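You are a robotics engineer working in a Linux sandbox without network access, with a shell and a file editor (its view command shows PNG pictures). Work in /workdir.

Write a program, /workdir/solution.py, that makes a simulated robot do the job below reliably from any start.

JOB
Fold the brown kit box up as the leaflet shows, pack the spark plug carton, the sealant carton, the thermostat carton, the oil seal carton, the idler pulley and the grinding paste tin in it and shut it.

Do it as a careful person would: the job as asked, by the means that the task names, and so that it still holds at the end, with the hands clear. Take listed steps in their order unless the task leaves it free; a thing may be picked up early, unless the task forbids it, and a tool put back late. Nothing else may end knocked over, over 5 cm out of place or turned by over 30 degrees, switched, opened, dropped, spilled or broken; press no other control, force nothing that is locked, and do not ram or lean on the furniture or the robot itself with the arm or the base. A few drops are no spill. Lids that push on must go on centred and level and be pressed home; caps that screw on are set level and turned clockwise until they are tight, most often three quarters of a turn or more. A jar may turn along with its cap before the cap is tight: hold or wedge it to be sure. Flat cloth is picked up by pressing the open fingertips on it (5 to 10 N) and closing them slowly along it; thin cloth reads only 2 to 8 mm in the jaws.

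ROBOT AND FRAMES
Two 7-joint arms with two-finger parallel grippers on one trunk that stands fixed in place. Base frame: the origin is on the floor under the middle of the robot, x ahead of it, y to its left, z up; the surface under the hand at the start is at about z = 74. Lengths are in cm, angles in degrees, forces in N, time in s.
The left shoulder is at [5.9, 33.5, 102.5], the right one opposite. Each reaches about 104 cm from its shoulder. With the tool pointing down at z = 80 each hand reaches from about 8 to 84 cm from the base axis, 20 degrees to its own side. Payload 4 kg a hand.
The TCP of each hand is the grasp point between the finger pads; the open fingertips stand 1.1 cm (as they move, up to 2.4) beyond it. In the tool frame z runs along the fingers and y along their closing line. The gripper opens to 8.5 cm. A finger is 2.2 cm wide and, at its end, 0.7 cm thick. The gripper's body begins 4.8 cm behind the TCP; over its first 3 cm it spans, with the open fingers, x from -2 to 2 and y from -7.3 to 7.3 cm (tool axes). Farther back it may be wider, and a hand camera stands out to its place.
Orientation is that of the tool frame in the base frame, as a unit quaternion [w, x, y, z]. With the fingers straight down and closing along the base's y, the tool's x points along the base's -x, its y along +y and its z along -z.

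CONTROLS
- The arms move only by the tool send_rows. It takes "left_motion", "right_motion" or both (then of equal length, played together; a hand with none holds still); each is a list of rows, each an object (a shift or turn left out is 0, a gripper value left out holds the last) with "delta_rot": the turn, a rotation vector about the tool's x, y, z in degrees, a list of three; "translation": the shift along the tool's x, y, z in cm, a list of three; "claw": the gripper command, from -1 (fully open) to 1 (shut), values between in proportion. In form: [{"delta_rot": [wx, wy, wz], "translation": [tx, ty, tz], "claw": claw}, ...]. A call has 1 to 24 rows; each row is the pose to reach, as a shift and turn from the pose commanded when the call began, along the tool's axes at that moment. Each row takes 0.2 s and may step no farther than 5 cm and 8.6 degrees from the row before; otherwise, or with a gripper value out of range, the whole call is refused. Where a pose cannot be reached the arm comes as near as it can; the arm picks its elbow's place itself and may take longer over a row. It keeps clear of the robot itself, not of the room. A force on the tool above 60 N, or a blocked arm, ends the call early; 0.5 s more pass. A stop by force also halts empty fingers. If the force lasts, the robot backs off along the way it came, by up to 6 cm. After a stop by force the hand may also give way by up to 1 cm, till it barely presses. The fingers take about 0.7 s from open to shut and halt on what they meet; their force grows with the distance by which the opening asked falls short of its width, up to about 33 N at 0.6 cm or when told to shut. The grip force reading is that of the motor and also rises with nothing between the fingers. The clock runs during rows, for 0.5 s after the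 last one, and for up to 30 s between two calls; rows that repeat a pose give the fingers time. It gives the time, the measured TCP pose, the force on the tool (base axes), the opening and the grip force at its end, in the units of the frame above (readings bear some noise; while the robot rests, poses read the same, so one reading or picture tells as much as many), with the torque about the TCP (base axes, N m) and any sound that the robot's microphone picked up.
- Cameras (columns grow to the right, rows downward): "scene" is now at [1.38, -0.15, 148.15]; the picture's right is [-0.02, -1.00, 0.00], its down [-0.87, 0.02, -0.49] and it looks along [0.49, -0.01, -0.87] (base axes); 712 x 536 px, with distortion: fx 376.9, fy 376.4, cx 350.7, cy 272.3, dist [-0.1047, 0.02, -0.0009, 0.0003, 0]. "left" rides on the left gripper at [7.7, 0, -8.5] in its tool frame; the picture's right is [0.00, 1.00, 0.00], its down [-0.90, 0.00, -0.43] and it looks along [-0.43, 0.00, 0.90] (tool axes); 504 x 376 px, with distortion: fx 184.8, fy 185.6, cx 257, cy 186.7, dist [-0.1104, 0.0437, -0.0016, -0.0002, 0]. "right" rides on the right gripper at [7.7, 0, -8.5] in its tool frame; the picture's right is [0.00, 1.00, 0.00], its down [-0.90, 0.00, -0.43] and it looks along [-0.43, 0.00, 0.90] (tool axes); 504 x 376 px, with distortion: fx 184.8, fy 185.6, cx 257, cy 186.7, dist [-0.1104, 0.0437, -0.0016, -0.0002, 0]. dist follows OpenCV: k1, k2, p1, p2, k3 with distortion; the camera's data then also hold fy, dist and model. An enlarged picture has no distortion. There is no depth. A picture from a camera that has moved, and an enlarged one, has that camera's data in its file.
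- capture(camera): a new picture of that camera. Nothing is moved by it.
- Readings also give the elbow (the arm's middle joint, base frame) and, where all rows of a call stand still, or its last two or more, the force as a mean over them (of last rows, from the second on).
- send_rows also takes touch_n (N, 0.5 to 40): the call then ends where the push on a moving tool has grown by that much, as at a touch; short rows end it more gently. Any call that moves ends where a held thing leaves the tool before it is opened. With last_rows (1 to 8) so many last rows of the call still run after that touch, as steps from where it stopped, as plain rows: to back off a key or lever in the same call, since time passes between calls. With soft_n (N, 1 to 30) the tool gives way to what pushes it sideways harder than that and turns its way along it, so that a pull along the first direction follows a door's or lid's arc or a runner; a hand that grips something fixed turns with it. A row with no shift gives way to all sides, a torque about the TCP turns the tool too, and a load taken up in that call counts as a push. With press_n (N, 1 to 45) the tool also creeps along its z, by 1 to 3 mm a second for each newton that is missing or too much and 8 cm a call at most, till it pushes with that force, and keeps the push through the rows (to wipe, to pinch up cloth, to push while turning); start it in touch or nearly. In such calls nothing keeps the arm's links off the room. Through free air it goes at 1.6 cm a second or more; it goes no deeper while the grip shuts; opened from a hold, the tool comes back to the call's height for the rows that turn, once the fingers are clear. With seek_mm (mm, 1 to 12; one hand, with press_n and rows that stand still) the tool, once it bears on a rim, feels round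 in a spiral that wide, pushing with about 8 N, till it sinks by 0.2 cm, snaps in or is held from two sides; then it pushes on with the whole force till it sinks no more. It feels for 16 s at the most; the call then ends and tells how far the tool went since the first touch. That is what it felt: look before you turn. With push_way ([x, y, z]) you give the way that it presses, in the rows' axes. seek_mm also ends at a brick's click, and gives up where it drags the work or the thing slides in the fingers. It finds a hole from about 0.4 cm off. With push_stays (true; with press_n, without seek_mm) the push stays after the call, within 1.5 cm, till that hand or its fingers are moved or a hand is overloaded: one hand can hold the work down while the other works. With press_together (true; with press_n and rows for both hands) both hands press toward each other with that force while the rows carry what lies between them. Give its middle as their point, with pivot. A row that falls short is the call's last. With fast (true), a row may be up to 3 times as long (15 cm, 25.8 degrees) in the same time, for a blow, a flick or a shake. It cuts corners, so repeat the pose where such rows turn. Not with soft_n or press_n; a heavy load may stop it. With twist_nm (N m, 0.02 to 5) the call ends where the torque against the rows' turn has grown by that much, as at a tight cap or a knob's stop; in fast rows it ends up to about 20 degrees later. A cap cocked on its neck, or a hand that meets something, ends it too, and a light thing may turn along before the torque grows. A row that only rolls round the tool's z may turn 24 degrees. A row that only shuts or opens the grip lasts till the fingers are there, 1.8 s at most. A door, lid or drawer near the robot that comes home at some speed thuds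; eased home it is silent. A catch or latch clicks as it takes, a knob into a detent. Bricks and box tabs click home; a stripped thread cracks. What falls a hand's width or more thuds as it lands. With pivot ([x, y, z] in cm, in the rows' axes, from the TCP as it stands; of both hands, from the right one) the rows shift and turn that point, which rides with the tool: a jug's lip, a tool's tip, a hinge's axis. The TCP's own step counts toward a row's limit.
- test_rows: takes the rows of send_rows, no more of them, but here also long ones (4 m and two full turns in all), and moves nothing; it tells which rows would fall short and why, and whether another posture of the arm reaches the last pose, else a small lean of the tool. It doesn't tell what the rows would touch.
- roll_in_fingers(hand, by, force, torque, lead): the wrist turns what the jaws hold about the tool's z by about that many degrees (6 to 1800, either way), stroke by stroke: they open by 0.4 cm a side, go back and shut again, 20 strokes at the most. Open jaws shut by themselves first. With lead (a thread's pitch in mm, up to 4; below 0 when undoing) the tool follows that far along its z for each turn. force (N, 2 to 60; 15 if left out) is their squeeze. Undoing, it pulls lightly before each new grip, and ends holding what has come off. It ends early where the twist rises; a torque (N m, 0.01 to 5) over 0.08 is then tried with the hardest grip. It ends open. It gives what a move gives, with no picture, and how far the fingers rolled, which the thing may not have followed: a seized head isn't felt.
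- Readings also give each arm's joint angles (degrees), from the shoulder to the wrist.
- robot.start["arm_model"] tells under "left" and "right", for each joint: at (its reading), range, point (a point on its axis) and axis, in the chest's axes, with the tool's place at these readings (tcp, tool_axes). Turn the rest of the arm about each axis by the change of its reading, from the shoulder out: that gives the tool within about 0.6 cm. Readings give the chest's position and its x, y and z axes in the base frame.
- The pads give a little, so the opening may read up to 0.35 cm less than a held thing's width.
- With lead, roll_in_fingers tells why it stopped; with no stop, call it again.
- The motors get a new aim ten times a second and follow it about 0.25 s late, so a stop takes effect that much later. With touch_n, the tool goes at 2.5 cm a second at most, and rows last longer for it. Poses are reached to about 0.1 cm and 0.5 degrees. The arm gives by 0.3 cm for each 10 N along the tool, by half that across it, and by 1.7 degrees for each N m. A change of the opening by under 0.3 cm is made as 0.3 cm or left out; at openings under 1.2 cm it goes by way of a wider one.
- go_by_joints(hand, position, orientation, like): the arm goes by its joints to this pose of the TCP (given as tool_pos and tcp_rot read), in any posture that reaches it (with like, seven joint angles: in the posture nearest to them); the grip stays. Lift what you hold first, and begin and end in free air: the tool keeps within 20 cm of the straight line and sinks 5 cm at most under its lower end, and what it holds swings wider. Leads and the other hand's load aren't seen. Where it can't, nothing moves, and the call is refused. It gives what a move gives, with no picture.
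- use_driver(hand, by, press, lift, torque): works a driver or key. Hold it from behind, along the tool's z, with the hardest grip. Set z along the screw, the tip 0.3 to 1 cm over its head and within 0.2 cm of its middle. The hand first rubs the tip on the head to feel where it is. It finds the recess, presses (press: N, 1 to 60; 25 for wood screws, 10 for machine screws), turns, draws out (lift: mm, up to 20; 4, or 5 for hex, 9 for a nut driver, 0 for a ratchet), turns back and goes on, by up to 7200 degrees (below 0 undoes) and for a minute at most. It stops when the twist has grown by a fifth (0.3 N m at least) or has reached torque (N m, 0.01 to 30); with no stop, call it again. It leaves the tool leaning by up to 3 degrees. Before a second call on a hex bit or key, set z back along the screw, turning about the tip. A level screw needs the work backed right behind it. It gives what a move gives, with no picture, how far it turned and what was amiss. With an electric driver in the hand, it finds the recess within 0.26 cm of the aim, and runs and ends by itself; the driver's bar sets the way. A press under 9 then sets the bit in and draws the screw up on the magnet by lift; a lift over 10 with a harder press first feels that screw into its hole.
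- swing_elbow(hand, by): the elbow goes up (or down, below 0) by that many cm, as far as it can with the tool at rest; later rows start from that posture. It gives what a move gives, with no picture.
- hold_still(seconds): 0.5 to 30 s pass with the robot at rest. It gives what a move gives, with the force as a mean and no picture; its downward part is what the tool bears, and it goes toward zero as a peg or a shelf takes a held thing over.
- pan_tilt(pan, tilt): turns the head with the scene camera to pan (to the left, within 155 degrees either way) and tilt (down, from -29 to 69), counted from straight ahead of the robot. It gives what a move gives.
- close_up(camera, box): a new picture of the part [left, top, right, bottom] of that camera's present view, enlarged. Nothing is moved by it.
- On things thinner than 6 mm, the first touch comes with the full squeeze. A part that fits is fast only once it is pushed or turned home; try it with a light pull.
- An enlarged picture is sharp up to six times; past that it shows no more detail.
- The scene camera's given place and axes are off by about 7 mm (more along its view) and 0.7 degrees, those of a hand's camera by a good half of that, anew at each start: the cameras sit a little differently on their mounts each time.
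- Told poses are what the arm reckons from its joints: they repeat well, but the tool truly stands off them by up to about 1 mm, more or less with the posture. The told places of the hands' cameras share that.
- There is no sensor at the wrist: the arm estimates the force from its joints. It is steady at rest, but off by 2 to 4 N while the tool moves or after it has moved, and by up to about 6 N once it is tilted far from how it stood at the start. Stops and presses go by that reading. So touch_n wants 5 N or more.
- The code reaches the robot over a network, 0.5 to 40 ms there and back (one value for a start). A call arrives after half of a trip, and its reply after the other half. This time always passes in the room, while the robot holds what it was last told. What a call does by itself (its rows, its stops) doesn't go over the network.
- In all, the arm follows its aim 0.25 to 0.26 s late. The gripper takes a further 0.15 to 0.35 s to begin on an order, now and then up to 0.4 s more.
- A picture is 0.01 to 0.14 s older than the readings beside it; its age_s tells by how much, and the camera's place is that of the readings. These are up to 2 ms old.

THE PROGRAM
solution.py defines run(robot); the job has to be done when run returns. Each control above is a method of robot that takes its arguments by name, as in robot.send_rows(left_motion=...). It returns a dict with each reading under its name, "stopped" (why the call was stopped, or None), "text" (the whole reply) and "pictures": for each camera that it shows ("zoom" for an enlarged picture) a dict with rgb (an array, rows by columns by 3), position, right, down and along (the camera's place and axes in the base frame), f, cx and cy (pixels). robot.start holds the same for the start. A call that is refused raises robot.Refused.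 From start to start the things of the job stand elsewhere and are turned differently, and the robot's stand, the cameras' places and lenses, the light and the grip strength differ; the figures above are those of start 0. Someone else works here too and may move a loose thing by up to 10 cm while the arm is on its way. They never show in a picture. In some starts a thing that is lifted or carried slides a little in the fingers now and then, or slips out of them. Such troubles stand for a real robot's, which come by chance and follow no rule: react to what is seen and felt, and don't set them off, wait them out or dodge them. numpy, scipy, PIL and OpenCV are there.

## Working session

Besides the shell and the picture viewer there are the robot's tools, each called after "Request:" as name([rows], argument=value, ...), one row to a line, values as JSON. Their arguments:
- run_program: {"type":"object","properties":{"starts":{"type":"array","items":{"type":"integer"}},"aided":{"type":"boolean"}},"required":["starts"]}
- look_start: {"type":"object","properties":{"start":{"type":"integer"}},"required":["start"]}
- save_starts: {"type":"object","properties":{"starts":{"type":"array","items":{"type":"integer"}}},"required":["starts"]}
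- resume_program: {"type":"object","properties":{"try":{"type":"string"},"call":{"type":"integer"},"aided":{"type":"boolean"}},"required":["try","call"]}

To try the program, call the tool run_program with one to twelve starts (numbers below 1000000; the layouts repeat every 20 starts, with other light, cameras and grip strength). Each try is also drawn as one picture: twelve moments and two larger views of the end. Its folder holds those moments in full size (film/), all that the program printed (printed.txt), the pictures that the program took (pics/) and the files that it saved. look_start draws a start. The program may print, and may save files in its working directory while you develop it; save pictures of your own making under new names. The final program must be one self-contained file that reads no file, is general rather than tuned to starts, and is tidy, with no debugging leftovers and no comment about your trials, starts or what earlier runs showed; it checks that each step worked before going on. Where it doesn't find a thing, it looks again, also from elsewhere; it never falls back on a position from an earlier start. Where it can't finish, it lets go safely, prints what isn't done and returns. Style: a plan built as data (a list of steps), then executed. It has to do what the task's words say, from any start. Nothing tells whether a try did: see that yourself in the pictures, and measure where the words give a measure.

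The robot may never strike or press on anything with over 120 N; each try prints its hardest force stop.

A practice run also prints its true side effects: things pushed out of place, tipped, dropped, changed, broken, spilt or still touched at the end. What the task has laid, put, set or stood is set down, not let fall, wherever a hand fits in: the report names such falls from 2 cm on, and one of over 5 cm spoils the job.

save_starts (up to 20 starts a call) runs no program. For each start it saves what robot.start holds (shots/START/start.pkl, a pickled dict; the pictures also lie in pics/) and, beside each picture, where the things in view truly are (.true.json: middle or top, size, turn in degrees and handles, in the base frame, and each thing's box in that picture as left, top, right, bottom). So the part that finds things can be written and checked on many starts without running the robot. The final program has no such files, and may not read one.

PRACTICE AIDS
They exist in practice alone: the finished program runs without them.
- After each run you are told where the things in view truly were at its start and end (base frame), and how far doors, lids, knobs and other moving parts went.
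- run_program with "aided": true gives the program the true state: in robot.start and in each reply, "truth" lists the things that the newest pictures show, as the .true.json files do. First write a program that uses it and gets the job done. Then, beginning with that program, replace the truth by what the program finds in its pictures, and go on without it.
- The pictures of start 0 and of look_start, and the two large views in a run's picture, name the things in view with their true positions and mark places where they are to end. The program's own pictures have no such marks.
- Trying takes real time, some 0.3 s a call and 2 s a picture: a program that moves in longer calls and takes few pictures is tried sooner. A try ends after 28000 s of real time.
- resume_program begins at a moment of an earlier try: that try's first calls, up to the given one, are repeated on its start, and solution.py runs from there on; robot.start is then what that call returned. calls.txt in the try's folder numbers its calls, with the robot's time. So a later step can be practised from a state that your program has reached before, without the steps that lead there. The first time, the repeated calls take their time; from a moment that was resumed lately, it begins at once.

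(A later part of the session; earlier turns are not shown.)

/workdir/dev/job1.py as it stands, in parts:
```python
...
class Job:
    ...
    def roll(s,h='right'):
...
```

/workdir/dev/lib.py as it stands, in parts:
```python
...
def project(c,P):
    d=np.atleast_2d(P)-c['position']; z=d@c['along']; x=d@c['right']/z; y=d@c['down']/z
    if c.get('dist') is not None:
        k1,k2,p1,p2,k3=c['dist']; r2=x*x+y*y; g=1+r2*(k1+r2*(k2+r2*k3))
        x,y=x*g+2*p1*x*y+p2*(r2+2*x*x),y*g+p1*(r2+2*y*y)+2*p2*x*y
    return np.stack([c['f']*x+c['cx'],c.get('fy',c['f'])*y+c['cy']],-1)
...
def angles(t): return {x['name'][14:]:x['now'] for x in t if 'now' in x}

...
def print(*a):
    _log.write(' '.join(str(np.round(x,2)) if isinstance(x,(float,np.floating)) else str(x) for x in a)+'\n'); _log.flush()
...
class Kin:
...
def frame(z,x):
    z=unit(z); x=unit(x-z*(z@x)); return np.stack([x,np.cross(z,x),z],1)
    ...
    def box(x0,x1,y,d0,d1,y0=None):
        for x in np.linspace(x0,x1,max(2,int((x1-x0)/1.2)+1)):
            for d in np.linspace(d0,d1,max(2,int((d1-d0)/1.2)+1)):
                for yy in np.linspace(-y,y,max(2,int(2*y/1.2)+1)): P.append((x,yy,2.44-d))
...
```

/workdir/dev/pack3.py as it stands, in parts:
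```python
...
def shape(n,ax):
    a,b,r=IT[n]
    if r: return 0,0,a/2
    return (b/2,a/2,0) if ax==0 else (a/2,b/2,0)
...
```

View /workdir/pics/t.png

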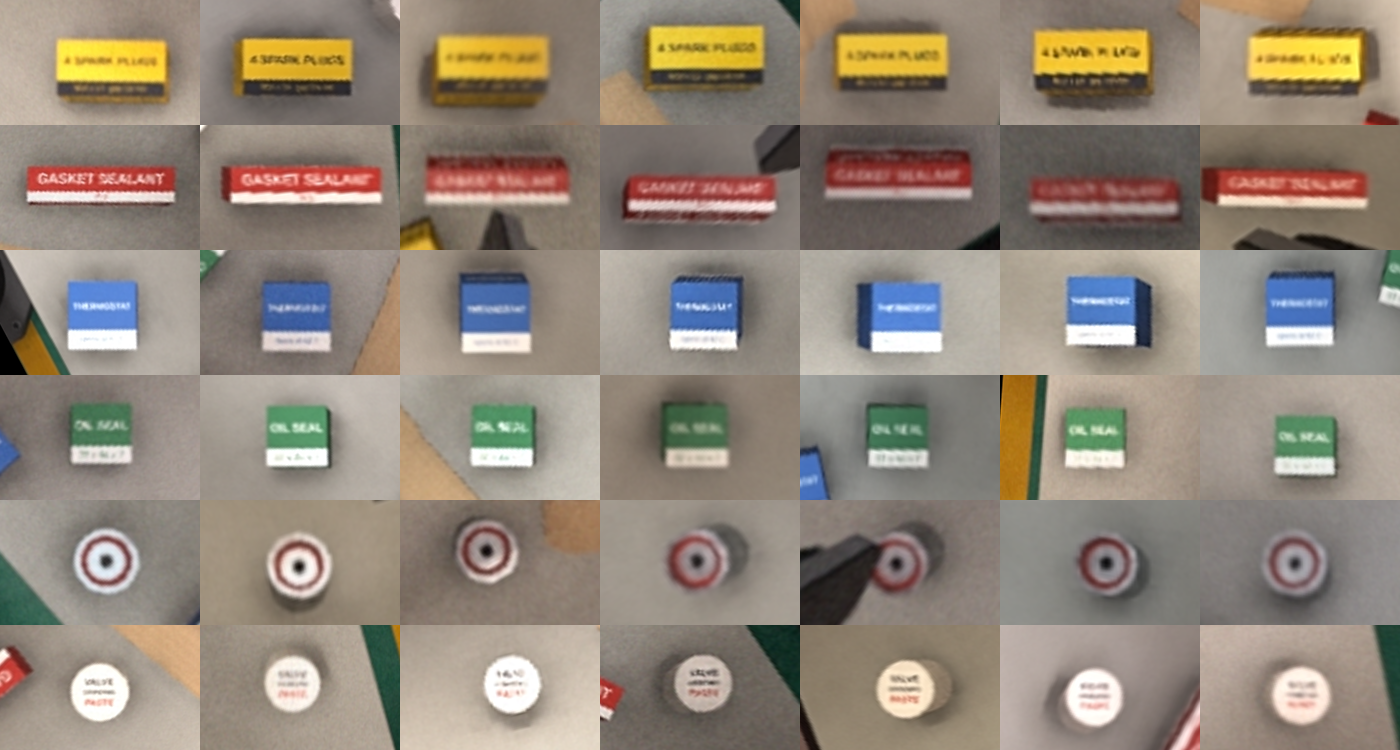

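```bash
mkdir -p /workdir/src; cd /workdir/src; cat > a_base.py <<'E'
"""Fold the flat kit box into a tray, pack the six parts in it and shut the lid.

Lengths are in cm and angles in degrees. The box frame has its origin on the table under the
middle of the box's floor, with y toward the lid and x along the front wall, away from the robot.
"""
import re
from collections import namedtuple

import cv2
import numpy as np
from scipy.optimize import least_squares
from scipy.spatial.transform import Rotation

X, Y, Z = np.eye(3)
TABLE = 74.0
HANDS = ('left', 'right')
OTHER = {'left': 'right', 'right': 'left'}
SIDE = {'left': 1, 'right': -1}


class Trouble(Exception):
    """A step did not go as it should."""


# ---------------------------------------------------------------- geometry

def vec(*parts):
    return np.array(parts, float)


def unit(v):
    return v / np.linalg.norm(v, axis=-1, keepdims=True)


def cos(angle):
    return np.cos(np.radians(angle))


def sin(angle):
    return np.sin(np.radians(angle))


def turn(axis, angle):
    return Rotation.from_rotvec(unit(axis) * np.radians(angle)).as_matrix()


def heading(v):
    return np.degrees(np.arctan2(v[1], v[0]))


def wrapped(angle, period=360):
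    return (angle + period / 2) % period - period / 2


def upright(camera_side, toward=None, lean=0):
    """Tool axes with the fingers down, the hand camera on one side and the wrist leant over."""
    axes = np.stack([camera_side, np.cross(-Z, camera_side), -Z], 1)
    return axes if toward is None else turn(np.cross(Z, toward), lean) @ axes


class Place(namedtuple('Place', 'x y yaw')):
    """A frame that lies on the table."""

    def axes(self):
        return turn(Z, self.yaw)

    def world(self, points):
        return np.asarray(points, float) @ self.axes().T + vec(self.x, self.y, TABLE)

    def local(self, points):
        return (np.asarray(points, float) - vec(self.x, self.y, TABLE)) @ self.axes()

    def away(self, other):
        return np.hypot(self.x - other.x, self.y - other.y)


def along_outline(corners, step):
    """Points along a closed polygon and the outward normal at each."""
    corners = np.asarray(corners, float)
    ends = np.roll(corners, -1, 0)
    sense = np.sign(np.sum(corners[:, 0] * ends[:, 1] - corners[:, 1] * ends[:, 0]))
    points, normals = [], []
    for a, b in zip(corners, ends):
        n = max(1, int(np.linalg.norm(b - a) / step))
        points += [a + (b - a) * (i + 0.5) / n for i in range(n)]
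        normals += [sense * unit(vec(b[1] - a[1], a[0] - b[0]))] * n
    return np.array(points), np.array(normals)


# ---------------------------------------------------------------- the box and the parts

CARD = 0.3
Panel = namedtuple('Panel', 'parent hinge out outline')
Part = namedtuple('Part', 'length width height colour band')


def mirrored(half):
    return half + [(-x, y) for x, y in half[::-1]]


def flat_blank():
    """The panels as they lie flat: each with a point of its hinge and the way out from it."""
    panels = {
        'floor': Panel(None, (0, 0), (0, 0), mirrored([(10.65, -8.15), (10.65, 8.15)])),
        'front wall': Panel('floor', (0, -8.15), (0, -1), mirrored([(10.8, -8.15), (10.8, -13.46)])),
        'wall top': Panel('front wall', (0, -13.46), (0, -1), mirrored([(10.5, -13.46), (10.5, -14.13)])),
        'inner wall': Panel('wall top', (0, -14.13), (0, -1), mirrored(
            [(10.45, -14.13), (10.15, -19.15), (7.7, -19.15), (7.6, -19.45), (4.2, -19.45), (4.1, -19.15)])),
        'back wall': Panel('floor', (0, 8.15), (0, 1), mirrored([(10.75, 8.15), (10.75, 13.48)])),
        'lid': Panel('back wall', (0, 13.48), (0, 1), mirrored([(10.25, 13.48), (10.25, 28.76)])),
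        'flap': Panel('lid', (0, 28.7), (0, 1), mirrored([(9.75, 28.7), (8.55, 33.05)]))}
    ear = [(15.8, 7.83), (15.8, 11.75), (14.85, 13.7), (10.95, 13.7), (10.95, 7.83)]
    wing = [(10.2, 14.05), (11.1, 14.2), (12.1, 14.8), (13, 15.8), (13.8, 17.1), (14.7, 18.85),
            (14.7, 26.2), (10.2, 27.9)]
    for name, s in (('near', -1), ('far', 1)):
        wall = [(s * 10.65, -7.83), (s * 16, -7.83), (s * 16, 7.83), (s * 10.65, 7.83)]
        panels[name + ' wall'] = Panel('floor', (s * 10.65, 0), (s, 0), wall)
        panels[name + ' wing'] = Panel('lid', (s * 10.2, 23), (s, 0), [(s * x, y) for x, y in wing])
        for end, t in (('front', -1), ('back', 1)):
            panels[f'{name} {end} ear'] = Panel(
                name + ' wall', (s * 13, t * 7.83), (0, t), [(s * x, t * y) for x, y in ear])
    return panels


PANELS = flat_blank()
WHITE = (1.5, 1.5, 1.5)
# Colours are given as multiples of the table's grey. Round parts have no band.
PARTS = {
    'spark plug carton': Part(8.8, 4.6, 2.4, (1.45, 1.25, 0.3), (0.45, 0.45, 0.45)),
    'sealant carton': Part(11.8, 2.8, 2.2, (1.3, 0.5, 0.5), WHITE),
    'thermostat carton': Part(5.4, 5.4, 2.8, (0.5, 0.85, 1.45), WHITE),
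    'oil seal carton': Part(4.8, 4.8, 1.8, (0.5, 0.95, 0.7), WHITE),
    'idler pulley': Part(5.2, 5.2, 2.4, (1.3, 1.3, 1.3), None),
    'grinding paste tin': Part(4.6, 4.6, 2.5, WHITE, None)}
RINGS = {'idler pulley': [(2.0, (0.95, 0.4, 0.4)), (1.35, (1.3, 1.3, 1.3)), (0.5, (0.3, 0.3, 0.3))],
         'grinding paste tin': [(1.5, (1.3, 1.2, 1.2))]}


def folded(name, points, angles, z=CARD / 2):
    """Where points of a flat panel are, in the box frame, with the hinges at these angles."""
    points = np.c_[np.asarray(points, float), np.broadcast_to(z, len(points))]
    while PANELS[name].parent:
        panel = PANELS[name]
        if angles.get(name):
            hinge = vec(*panel.hinge, CARD / 2)
            points = (points - hinge) @ turn(np.cross(vec(*panel.out, 0), Z), angles[name]).T + hinge
        name = panel.parent
    return points


def footprint(name, step=0.8):
    """Points round the rim of a part, in its own frame."""
    part = PARTS[name]
    if part.band is None:
        around = np.arange(0, 360, 20)
        return np.c_[cos(around), sin(around), 0 * around] * part.width / 2
    a, b = part.length / 2, part.width / 2
    corners = [(a, b), (-a, b), (-a, -b), (a, -b)]
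    rim = np.r_[along_outline(corners, step)[0], corners]
    return np.c_[rim, np.zeros(len(rim))]

E
cat > b_eyes.py <<'E'

# ---------------------------------------------------------------- pictures

class View:
    """A picture with its camera. The mount's error is a turn and a shift in the camera's axes."""

    def __init__(self, picture, camera, mount):
        self.picture, self.camera, self.mount = picture, camera, mount
        self.tones = np.log(np.asarray(picture['rgb'], np.float32) + 6)
        self.axes = np.array([picture['right'], picture['down'], picture['along']], float).T
        self.size = vec(*self.tones.shape[1::-1])

    def eye(self):
        return np.asarray(self.picture['position']) + self.axes @ self.mount[3:]

    def pixels(self, points, mount=None):
        c, mount = self.picture, self.mount if mount is None else mount
        p = (points - np.asarray(c['position'])) @ self.axes - mount[3:]
        p = p @ Rotation.from_rotvec(np.radians(mount[:3])).as_matrix()
        depth = np.maximum(p[..., 2], 1e-3)
        x, y = np.clip(p[..., 0] / depth, -3, 3), np.clip(p[..., 1] / depth, -3, 3)
        if c.get('dist') is not None:
            k1, k2, p1, p2, k3 = c['dist']
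            r = x * x + y * y
            gain = 1 + r * (k1 + r * (k2 + r * k3))
            x, y = (x * gain + 2 * p1 * x * y + p2 * (r + 2 * x * x),
                    y * gain + p1 * (r + 2 * y * y) + 2 * p2 * x * y)
        return np.stack([c['f'] * x + c['cx'], c.get('fy', c['f']) * y + c['cy']], -1)

    def scale(self, points):
        """Pixels to a cm at these points."""
        return self.picture['f'] / np.linalg.norm(points - self.eye(), axis=-1)

    def shows(self, pixels):
        return np.all((pixels > 2) & (pixels < self.size - 3), -1)

    def read(self, pixels, image=None):
        image, pixels = self.tones if image is None else image, pixels.astype(np.float32)
        return cv2.remap(image, pixels[..., 0], pixels[..., 1], cv2.INTER_LINEAR, borderMode=cv2.BORDER_REPLICATE)

    def plan(self, place, height, half_x, half_y, step):
        """The level plane at this height seen from above: rows run along x, columns along y."""
        xs, ys = (np.arange(-round(h / step), round(h / step) + 1) * step for h in (half_x, half_y))
        grid = np.stack(np.broadcast_arrays(xs[:, None], ys[None], height), -1)
        points = place.world(grid)
        return self.read(self.pixels(points)), points


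def warmth(tones):
    return tones[..., 0] - tones[..., 2]


def neutral(tones):
    """Grey, white or card: lit, and neither green nor purple."""
    green = tones[..., 1] - (tones[..., 0] + tones[..., 2]) / 2
    return (np.abs(green) < 0.09) & (tones[..., 1] > 4.2)


def table_tone(view):
    """The bare table's tones in a picture that shows much of it."""
    tones = view.plan(Place(55, -5, 0), 0, 28, 45, 0.5)[0]
    tones = tones[neutral(tones)]
    cool = np.abs(warmth(tones) - np.percentile(warmth(tones), 25)) < 0.07
    return np.median(tones[cool], 0)


def card_map(view, table):
    """1 where the picture shows brown card, 0 elsewhere."""
    tones = cv2.GaussianBlur(view.tones, (0, 0), 0.7)
    warm = warmth(tones) - warmth(table)
    green = tones[..., 1] - (tones[..., 0] + tones[..., 2]) / 2
    return (np.clip(warm / 0.34, 0, 1) * (warm < 0.95) * (np.abs(green - 0.03) < 0.14)).astype(np.float32)


Rim = namedtuple('Rim', 'points normals names')


def silhouette(view, place, angles, step=0.6):
    """Points of the box's outline in this view (box frame), with outward normals (pixels)."""
    mask = np.zeros(view.tones.shape[:2], np.uint8)
    points, normals, names = [], [], []
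    for name, panel in PANELS.items():
        flat, out = along_outline(panel.outline, step)
        faces = np.array([folded(name, flat, angles, z) for z in (0, CARD)])
        seen = view.pixels(place.world(faces))
        corners = np.array([folded(name, panel.outline, angles, z) for z in (0, CARD)])
        around = np.concatenate([*seen, *view.pixels(place.world(corners))])
        cv2.fillConvexPoly(mask, cv2.convexHull(np.clip(around, -3000, 3000).round().astype(np.int32)), 1)
        beside = [view.pixels(place.world(folded(name, flat + 0.1 * way, angles, 0))) - seen[0]
                  for way in (out[:, ::-1] * [1, -1], out)]
        normal = unit(beside[0][:, ::-1] * [1, -1])
        normal *= np.sign(np.sum(normal * beside[1], 1) + 1e-9)[:, None]
        outer = np.argmax(np.sum(seen * normal, -1), 0)
        points.append(faces[outer, np.arange(len(flat))])
        normals.append(normal)
        names += [name] * len(flat)
    points, normals, names = np.concatenate(points), np.concatenate(normals), np.array(names)
    world = place.world(points)
    pixels, scale = view.pixels(world), view.scale(world)[:, None]
    probes = np.array([pixels + normals * np.maximum(d * scale, 2) for d in (0.2, 0.45, 0.8)])
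    keep = ~view.read(probes, mask).any(0) & view.shows(probes).all(0)
    return Rim(points[keep], normals[keep], names[keep])


def find_rim(view, card, place, rim, reach):
    """Where card ends within reach of each outline point: the points found, and their pixels."""
    world = place.world(rim.points)
    pixels, scale = view.pixels(world), view.scale(world)[:, None]
    offsets = np.arange(-round(reach / 0.04) - 10, round(reach / 0.04) + 11) * 0.04
    lines = pixels[:, None] + rim.normals[:, None] * (offsets * scale)[..., None]
    across = rim.normals[:, None, ::-1] * [1, -1] * scale[..., None]
    profile = np.mean([view.read(lines + across * d, card) for d in (-0.2, -0.1, 0, 0.1, 0.2)], 0)
    sums = np.cumsum(profile, 1)
    fall = (2 * sums[:, 9:-11] - sums[:, :-20] - sums[:, 18:-2]) / 9
    best = np.argmax(fall - 0.15 * np.abs(offsets[10:-10]) / reach, 1)
    rows = np.arange(len(best))
    good = fall[rows, best] > 0.45
    found = lines[rows, best + 10] - rim.normals * 0.02 * scale
    return Rim(*(part[good] for part in rim)), found[good]


def rim_errors(view, place, rim, found, mount=None):
    world = place.world(rim.points)
    return np.sum((view.pixels(world, mount) - found) * rim.normals, 1) / view.scale(world)


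def search_box(view, card, guess, angles, span, turn_span):
    """The place round a guess where the box's outline best parts card from no card."""
    rim = silhouette(view, guess, angles, 1.2)
    world = guess.world(rim.points)
    shifts = np.arange(-span, span + 0.1, 1.0)
    soft = cv2.GaussianBlur(card, (0, 0), 0.5 * float(view.scale(world).mean()))
    out = rim.normals * view.scale(world)[:, None]
    moves = np.stack(np.broadcast_arrays(shifts[:, None], shifts[None], 0.0), -1).reshape(-1, 1, 3)
    best = (-np.inf, guess)
    for change in np.arange(-turn_span, turn_span + 0.1, 3.0):
        pixels = view.pixels(guess._replace(yaw=guess.yaw + change).world(rim.points) + moves)
        scores = np.mean(view.read(pixels - out, soft) - view.read(pixels + out, soft), 1)
        dx, dy, _ = moves[np.argmax(scores), 0]
        best = max(best, (scores.max(), Place(guess.x + dx, guess.y + dy, guess.yaw + change)))
    return best[1]


def fit_box(view, card, place, angles, loose=(), reaches=(1.6, 0.7, 0.35)):
    """Fit the box's outline to a view. Gives the place and the share of the outline that agrees."""
    for reach in reaches:
        rim = silhouette(view, place, angles)
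        firm = ~np.isin(rim.names, loose)
        seen, found = find_rim(view, card, place, Rim(*(part[firm] for part in rim)), reach)
        if len(found) < 15:
            return place, 0.0
        start = vec(*place)
        fit = least_squares(
            lambda p: np.r_[rim_errors(view, Place(*p), seen, found), (p - start) * [0.05, 0.05, 0.02]],
            start, loss='cauchy', f_scale=reach / 4)
        place = Place(*fit.x)
    return place, np.sum(np.abs(fit.fun[:-3]) < 0.2) / firm.sum()


def calibrate(views, cards, place):
    """Place of the flat blank and mount errors of the cameras that best explain all the views."""
    cameras = sorted({view.camera for view in views})
    spread = np.concatenate([[0.7] * 6 if camera == 'scene' else [0.4] * 6 for camera in cameras])
    places = [fit_box(view, card, place, {}, reaches=(2.5, 1.2, 0.6))[0] for view, card in zip(views, cards)]
    state = np.r_[place, np.zeros(len(spread))]
    for reach in (0.7, 0.35, 0.25):
        rims = [find_rim(v, c, p, silhouette(v, p, {}), reach) for v, c, p in zip(views, cards, places)]

        def errors(p):
            mounts = dict(zip(cameras, p[3:].reshape(-1, 6)))
            return np.concatenate([rim_errors(v, Place(*p[:3]), *rim, mounts[v.camera])
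                                   for v, rim in zip(views, rims)] + [0.15 * p[3:] / spread])

        state = least_squares(errors, state, loss='soft_l1', f_scale=reach / 3).x
        places = [Place(*state[:3])] * len(views)
        mounts = dict(zip(cameras, state[3:].reshape(-1, 6)))
        for view in views:
            view.mount = mounts[view.camera]
    agreeing = [np.sum(np.abs(rim_errors(v, places[0], *rim)) < 0.12) for v, rim in zip(views, rims)]
    return places[0], mounts, min(agreeing)


def part_looks(name, step):
    """A part's top as it should look with a margin of table, and the lines in it."""
    part = PARTS[name]
    x, y = np.meshgrid(*(np.arange(-round((s / 2 + 0.7) / step), round((s / 2 + 0.7) / step) + 1) * step
                         for s in part[:2]), indexing='ij')
    look = np.full((*x.shape, 3), 0.9, np.float32)
    if part.band is None:
        radius = np.hypot(x, y)
        for size, colour in [(part.width / 2, part.colour)] + RINGS[name]:
            look[radius < size] = colour
        off = np.abs(radius - part.width / 2)
        if len(RINGS[name]) > 1:
            off = np.min([off] + [np.abs(radius - size) for size, _ in RINGS[name]], 0)
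    else:
        out = np.maximum(np.abs(x) - part.length / 2, np.abs(y) - part.width / 2)
        look[out < 0] = part.colour
        look[(out < 0) & (y < -0.22 * part.width)] = part.band
        off = np.abs(out)
    return cv2.GaussianBlur(np.log(look), (0, 0), 0.7), np.exp(-(off / 0.12) ** 2).astype(np.float32)


def contrasts(tones):
    mean = tones.mean(-1, keepdims=True)
    return (tones - 0.5 * mean).astype(np.float32)


def find_part(view, name, near, span, floor=0.0, allowed=None):
    """The best match for a part's top within span of a place: (likeness, place)."""
    part = PARTS[name]
    height, size = floor + part.height, np.hypot(part.length, part.width) / 2 + 1.5

    def best_match(centre, yaws, half, step, measure):
        best = (-np.inf, centre)
        for yaw in yaws:
            tones, points = view.plan(centre._replace(yaw=yaw), height, half + size, half + size, step)
            scores = measure(tones)
            i, j = (np.array(tones.shape[:2]) - scores.shape) // 2
            points = points[i:i + scores.shape[0], j:j + scores.shape[1]]
            inside = np.hypot(points[..., 0] - centre.x, points[..., 1] - centre.y) <= half
            inside &= view.shows(view.pixels(points))
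            if allowed:
                inside &= allowed(points)
            at = np.unravel_index(np.argmax(np.where(inside, scores, -np.inf)), scores.shape)
            if inside[at]:
                best = max(best, (float(scores[at]), Place(*points[at][:2], yaw)))
        return best

    def likeness(step):
        look = contrasts(part_looks(name, step)[0])

        def measure(tones):
            tones = contrasts(tones)
            match = cv2.matchTemplate(tones, look, cv2.TM_CCOEFF_NORMED)
            strength = cv2.matchTemplate(tones, look, cv2.TM_CCOEFF) / np.sum((look - look.mean((0, 1))) ** 2)
            return match * np.clip(np.minimum(strength / 0.35, 2.2 / np.maximum(strength, 1e-3)), 0, 1)
        return measure

    def edges(tones):
        tones = cv2.GaussianBlur(tones, (0, 0), 1.2)
        slope = np.sqrt(sum(np.sum(g * g, -1) for g in np.gradient(tones, axis=(0, 1))))
        return cv2.matchTemplate(np.minimum(slope, 0.15) ** 0.7, part_looks(name, 0.06)[1], cv2.TM_CCORR)

    turns = part.band is not None
    step = 0.35 if span > 20 else 0.25
    place = best_match(near, np.arange(0, 360, 12) if turns else [0], span, step, likeness(step))[1]
    score, place = best_match(place, place.yaw + np.arange(-8, 9, 2) if turns else [0], 1.2, 0.12, likeness(0.12))
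    place = best_match(place, place.yaw + np.arange(-5, 5.1, 1) if turns else [0], 0.8, 0.06, edges)[1]
    return score, place


def strongest_line(view, centre, half_x, half_y, slants, length, measure):
    """The line of this length, about square to x, along which the measure is greatest."""
    best = (-np.inf, centre)
    for slant in slants:
        tones, points = view.plan(centre._replace(yaw=slant), 0, half_x, half_y, 0.2)
        votes = cv2.blur(measure(tones).astype(np.float32), (round(length / 0.2), 1), borderType=cv2.BORDER_CONSTANT)
        at = np.unravel_index(np.argmax(votes), votes.shape)
        best = max(best, (float(votes[at]), Place(*points[at][:2], slant)))
    return best


def find_table_edge(view, table, box):
    """The table's near edge: a frame on it with x pointing onto the table."""
    def measure(tones):
        inner, outer, floor = (np.roll(tones, n, 0) for n in (-1, 1, 14))
        top = (np.abs(warmth(inner) - warmth(table)) < 0.12) & (inner[..., 1] > table[1] - 0.4)
        return np.clip(inner[..., 1] - outer[..., 1], 0, 0.7) * top * (floor[..., 1] < table[1] - 0.4)
    return strongest_line(view, Place(box.x - 20, box.y, 0), 22, 60, np.arange(-6, 6.1, 0.5), 120, measure)


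def find_leaflet(view, table, box):
    """The foot of the leaflet: a frame at its middle with x pointing behind it."""
    def measure(tones):
        light = cv2.blur(tones[..., 2], (1, 3))
        before, behind = np.roll(tones, 3, 0), np.roll(light, -3, 0)
        bare = np.abs(warmth(before) - warmth(table)) < 0.15
        rise = np.clip(behind - np.roll(light, 2, 0), 0, 0.35)
        return rise * bare * (behind > table[2] + 0.03) * (np.roll(light, 12, 0) < behind - 0.1)
    return strongest_line(view, Place(box.x + 28, box.y, 0), 16, 50, np.arange(-30, 30.1, 1.5), 42, measure)

E
cat > /workdir/dev/tv.py <<'E'
import sys,json,pickle,time
exec(open('/workdir/src/a_base.py').read()+open('/workdir/src/b_eyes.py').read())
np.set_printoptions(precision=2,suppress=True,linewidth=200)
ims=[]
for n in map(int,sys.argv[1:]) if sys.argv[1:] else range(20):
    s=pickle.load(open(f'/workdir/shots/{n}/start.pkl','rb')); T={t['name']:t for t in json.load(open(f'/workdir/shots/{n}/pics/000_scene.true.json'))['things']}
    t0=time.time(); vs=[View(s['pictures'][c],c,np.zeros(6)) for c in('scene','left','right')]; v=vs[0]
    tabs=[table_tone(x) for x in vs]; cards=[card_map(x,t) for x,t in zip(vs,tabs)]
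    p=search_box(v,cards[0],Place(54,-10,0),{},22,48); p,q=fit_box(v,cards[0],p,{}); b=T['brown kit box']; tr=vec(*b['centre'][:2],b['yaw'])
    p2,m,ag=calibrate(vs,cards,p); t1=time.time()
    e=find_table_edge(v,tabs[0],p2); l=find_leaflet(v,tabs[0],p2); t2=time.time()
    print(n,vec(*p)-tr,round(q,2),vec(*p2)-tr,ag,'edge',round(e[0],2),vec(*e[1]),'leaf',round(l[0],2),vec(*l[1]),f'{t1-t0:.1f} {t2-t1:.1f}')
    out=[]
    ok=lambda P:(e[1].local(P)[...,0]>0)&~((l[1].local(P)[...,0]>-1)&(np.abs(l[1].local(P)[...,1])<28))&(P[...,0]<95)&(np.abs(P[...,1]+8)<60)
    for k in PARTS:
        sc,pl=find_part(v,k,Place(58,-8,0),66,allowed=ok)
        if k in T: out.append(f"{k[:3]} {sc:.2f} {np.hypot(pl.x-T[k]['centre'][0],pl.y-T[k]['centre'][1]):.1f}/{wrapped(pl.yaw-T[k]['yaw']) if PARTS[k].band else 0:.0f}")
    print('    ',' | '.join(out),f'{time.time()-t2:.1f}')
    im=np.ascontiguousarray(s['pictures']['scene']['rgb'][...,::-1])
    for P in(e[1].world([[0,y,0] for y in range(-50,51,4)]),l[1].world([[0,y,0] for y in range(-21,22,3)])):
        for u in v.pixels(P): cv2.circle(im,tuple(int(a) for a in u),1,(0,0,255),-1)
    ims.append(im[100:440,150:600])
while len(ims)%4: ims.append(0*ims[0])
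cv2.imwrite('/workdir/pics/t.png',np.vstack([np.hstack(ims[i:i+4]) for i in range(0,len(ims),4)]))
E
cd /workdir; time python3 dev/tv.py 0 1 2 3
```

```text
0 [ 0.2 -0.9  0. ] 0.0 [-0.06 -0.38 -0.37] 0 edge 0.63 [ 21.94 -13.08   0.  ] leaf 0.32 [ 66.46   1.44 -12.  ] 0.7 0.4
     spa 0.78 0.9/1 | sea 0.67 2.1/-180 | the 0.78 0.4/0 | oil 0.71 0.3/0 | idl 0.55 0.4/0 | gri 0.92 1.0/0 9.9
1 [-0.72  0.08 -0.36] 0.2 [-0.14  0.1  -0.75] 14 edge 0.22 [ 26.94 -21.94  -0.5 ] leaf 0.35 [ 76.26 -14.18  12.  ] 1.0 0.4
     spa 0.78 1.0/-180 | sea 0.71 0.3/0 | the 0.68 0.3/1 | oil 0.63 0.2/-1 | idl 0.17 63.7/0 | gri 0.94 0.2/0 9.4
2 [-0.5 -1.1  0. ] 0.0 [-0.12  0.41  0.27] 0 edge 0.44 [ 21.33 -18.07  -0.5 ] leaf 0.35 [62.79  2.28  3.  ] 0.8 0.4
     spa 0.70 1.4/-1 | sea 0.53 2.5/-180 | the 0.70 1.5/-1 | oil 0.69 1.6/-2 | idl 0.59 1.7/0 | gri 0.91 1.2/0 9.9
3 [0.05 0.9  0.52] 0.2 [-0.08  0.33 -0.1 ] 3 edge 0.3 [ 37.22 -21.77   0.  ] leaf 0.35 [ 78.54 -14.82   9.  ] 0.8 0.4
     spa 0.60 1.5/-180 | sea 0.58 20.2/15 | the 0.69 0.3/0 | oil 0.65 0.3/-1 | idl 0.57 0.3/0 | gri 0.93 0.1/0 9.1
real	0m44.003s
user	0m41.906s
sys	0m1.963s
```

```bash
cd /workdir; ls; ls src dev; cat src/a_base.py
```

```text
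__pycache__
dev
pics
runs
shots
solution.py
src
start0
dev:
arm_const.py
e1.py
e10.py
e11.py
e12.py
e13.py
e14.py
e15.py
e16.py
e17.py
e2.py
e3.py
e4.py
e5.py
e6.py
e7.py
e8.py
e9.py
fake.py
job0.py
job1.py
lib.py
log.sh
mk.sh
pack.py
pack2.py
pack3.py
show.py
tops.py
tv.py

src:
a_base.py
b_eyes.py
"""Fold the flat kit box into a tray, pack the six parts in it and shut the lid.

Lengths are in cm and angles in degrees. The box frame has its origin on the table under the
middle of the box's floor, with y toward the lid and x along the front wall, away from the robot.
"""
import re
from collections import namedtuple

import cv2
import numpy as np
from scipy.optimize import least_squares
from scipy.spatial.transform import Rotation

X, Y, Z = np.eye(3)
TABLE = 74.0
HANDS = ('left', 'right')
OTHER = {'left': 'right', 'right': 'left'}
SIDE = {'left': 1, 'right': -1}


class Trouble(Exception):
    """A step did not go as it should."""


# ---------------------------------------------------------------- geometry

def vec(*parts):
    return np.array(parts, float)


def unit(v):
    return v / np.linalg.norm(v, axis=-1, keepdims=True)


def cos(angle):
    return np.cos(np.radians(angle))


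def sin(angle):
    return np.sin(np.radians(angle))


def turn(axis, angle):
    return Rotation.from_rotvec(unit(axis) * np.radians(angle)).as_matrix()


def heading(v):
    return np.degrees(np.arctan2(v[1], v[0]))


def wrapped(angle, period=360):
    return (angle + period / 2) % period - period / 2


def upright(camera_side, toward=None, lean=0):
    """Tool axes with the fingers down, the hand camera on one side and the wrist leant over."""
    axes = np.stack([camera_side, np.cross(-Z, camera_side), -Z], 1)
    return axes if toward is None else turn(np.cross(Z, toward), lean) @ axes


class Place(namedtuple('Place', 'x y yaw')):
    """A frame that lies on the table."""

    def axes(self):
        return turn(Z, self.yaw)

    def world(self, points):
        return np.asarray(points, float) @ self.axes().T + vec(self.x, self.y, TABLE)

    def local(self, points):
        return (np.asarray(points, float) - vec(self.x, self.y, TABLE)) @ self.axes()

    def away(self, other):
        return np.hypot(self.x - other.x, self.y - other.y)


def along_outline(corners, step):
    """Points along a closed polygon and the outward normal at each."""
    corners = np.asarray(corners, float)
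    ends = np.roll(corners, -1, 0)
    sense = np.sign(np.sum(corners[:, 0] * ends[:, 1] - corners[:, 1] * ends[:, 0]))
    points, normals = [], []
    for a, b in zip(corners, ends):
        n = max(1, int(np.linalg.norm(b - a) / step))
        points += [a + (b - a) * (i + 0.5) / n for i in range(n)]
        normals += [sense * unit(vec(b[1] - a[1], a[0] - b[0]))] * n
    return np.array(points), np.array(normals)


# ---------------------------------------------------------------- the box and the parts

CARD = 0.3
Panel = namedtuple('Panel', 'parent hinge out outline')
Part = namedtuple('Part', 'length width height colour band')


def mirrored(half):
    return half + [(-x, y) for x, y in half[::-1]]


def flat_blank():
    """The panels as they lie flat: each with a point of its hinge and the way out from it."""
    panels = {
        'floor': Panel(None, (0, 0), (0, 0), mirrored([(10.65, -8.15), (10.65, 8.15)])),
        'front wall': Panel('floor', (0, -8.15), (0, -1), mirrored([(10.8, -8.15), (10.8, -13.46)])),
        'wall top': Panel('front wall', (0, -13.46), (0, -1), mirrored([(10.5, -13.46), (10.5, -14.13)])),
        'inner wall': Panel('wall top', (0, -14.13), (0, -1), mirrored(
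            [(10.45, -14.13), (10.15, -19.15), (7.7, -19.15), (7.6, -19.45), (4.2, -19.45), (4.1, -19.15)])),
        'back wall': Panel('floor', (0, 8.15), (0, 1), mirrored([(10.75, 8.15), (10.75, 13.48)])),
        'lid': Panel('back wall', (0, 13.48), (0, 1), mirrored([(10.25, 13.48), (10.25, 28.76)])),
        'flap': Panel('lid', (0, 28.7), (0, 1), mirrored([(9.75, 28.7), (8.55, 33.05)]))}
    ear = [(15.8, 7.83), (15.8, 11.75), (14.85, 13.7), (10.95, 13.7), (10.95, 7.83)]
    wing = [(10.2, 14.05), (11.1, 14.2), (12.1, 14.8), (13, 15.8), (13.8, 17.1), (14.7, 18.85),
            (14.7, 26.2), (10.2, 27.9)]
    for name, s in (('near', -1), ('far', 1)):
        wall = [(s * 10.65, -7.83), (s * 16, -7.83), (s * 16, 7.83), (s * 10.65, 7.83)]
        panels[name + ' wall'] = Panel('floor', (s * 10.65, 0), (s, 0), wall)
        panels[name + ' wing'] = Panel('lid', (s * 10.2, 23), (s, 0), [(s * x, y) for x, y in wing])
        for end, t in (('front', -1), ('back', 1)):
            panels[f'{name} {end} ear'] = Panel(
                name + ' wall', (s * 13, t * 7.83), (0, t), [(s * x, t * y) for x, y in ear])
    return panels


PANELS = flat_blank()
WHITE = (1.5, 1.5, 1.5)
# Colours are given as multiples of the table's grey. Round parts have no band.
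PARTS = {
    'spark plug carton': Part(8.8, 4.6, 2.4, (1.45, 1.25, 0.3), (0.45, 0.45, 0.45)),
    'sealant carton': Part(11.8, 2.8, 2.2, (1.3, 0.5, 0.5), WHITE),
    'thermostat carton': Part(5.4, 5.4, 2.8, (0.5, 0.85, 1.45), WHITE),
    'oil seal carton': Part(4.8, 4.8, 1.8, (0.5, 0.95, 0.7), WHITE),
    'idler pulley': Part(5.2, 5.2, 2.4, (1.3, 1.3, 1.3), None),
    'grinding paste tin': Part(4.6, 4.6, 2.5, WHITE, None)}
RINGS = {'idler pulley': [(2.0, (0.95, 0.4, 0.4)), (1.35, (1.3, 1.3, 1.3)), (0.5, (0.3, 0.3, 0.3))],
         'grinding paste tin': [(1.5, (1.3, 1.2, 1.2))]}


def folded(name, points, angles, z=CARD / 2):
    """Where points of a flat panel are, in the box frame, with the hinges at these angles."""
    points = np.c_[np.asarray(points, float), np.broadcast_to(z, len(points))]
    while PANELS[name].parent:
        panel = PANELS[name]
        if angles.get(name):
            hinge = vec(*panel.hinge, CARD / 2)
            points = (points - hinge) @ turn(np.cross(vec(*panel.out, 0), Z), angles[name]).T + hinge
        name = panel.parent
    return points


def footprint(name, step=0.8):
    """Points round the rim of a part, in its own frame."""
    part = PARTS[name]
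    if part.band is None:
        around = np.arange(0, 360, 20)
        return np.c_[cos(around), sin(around), 0 * around] * part.width / 2
    a, b = part.length / 2, part.width / 2
    corners = [(a, b), (-a, b), (-a, -b), (a, -b)]
    rim = np.r_[along_outline(corners, step)[0], corners]
    return np.c_[rim, np.zeros(len(rim))]
```

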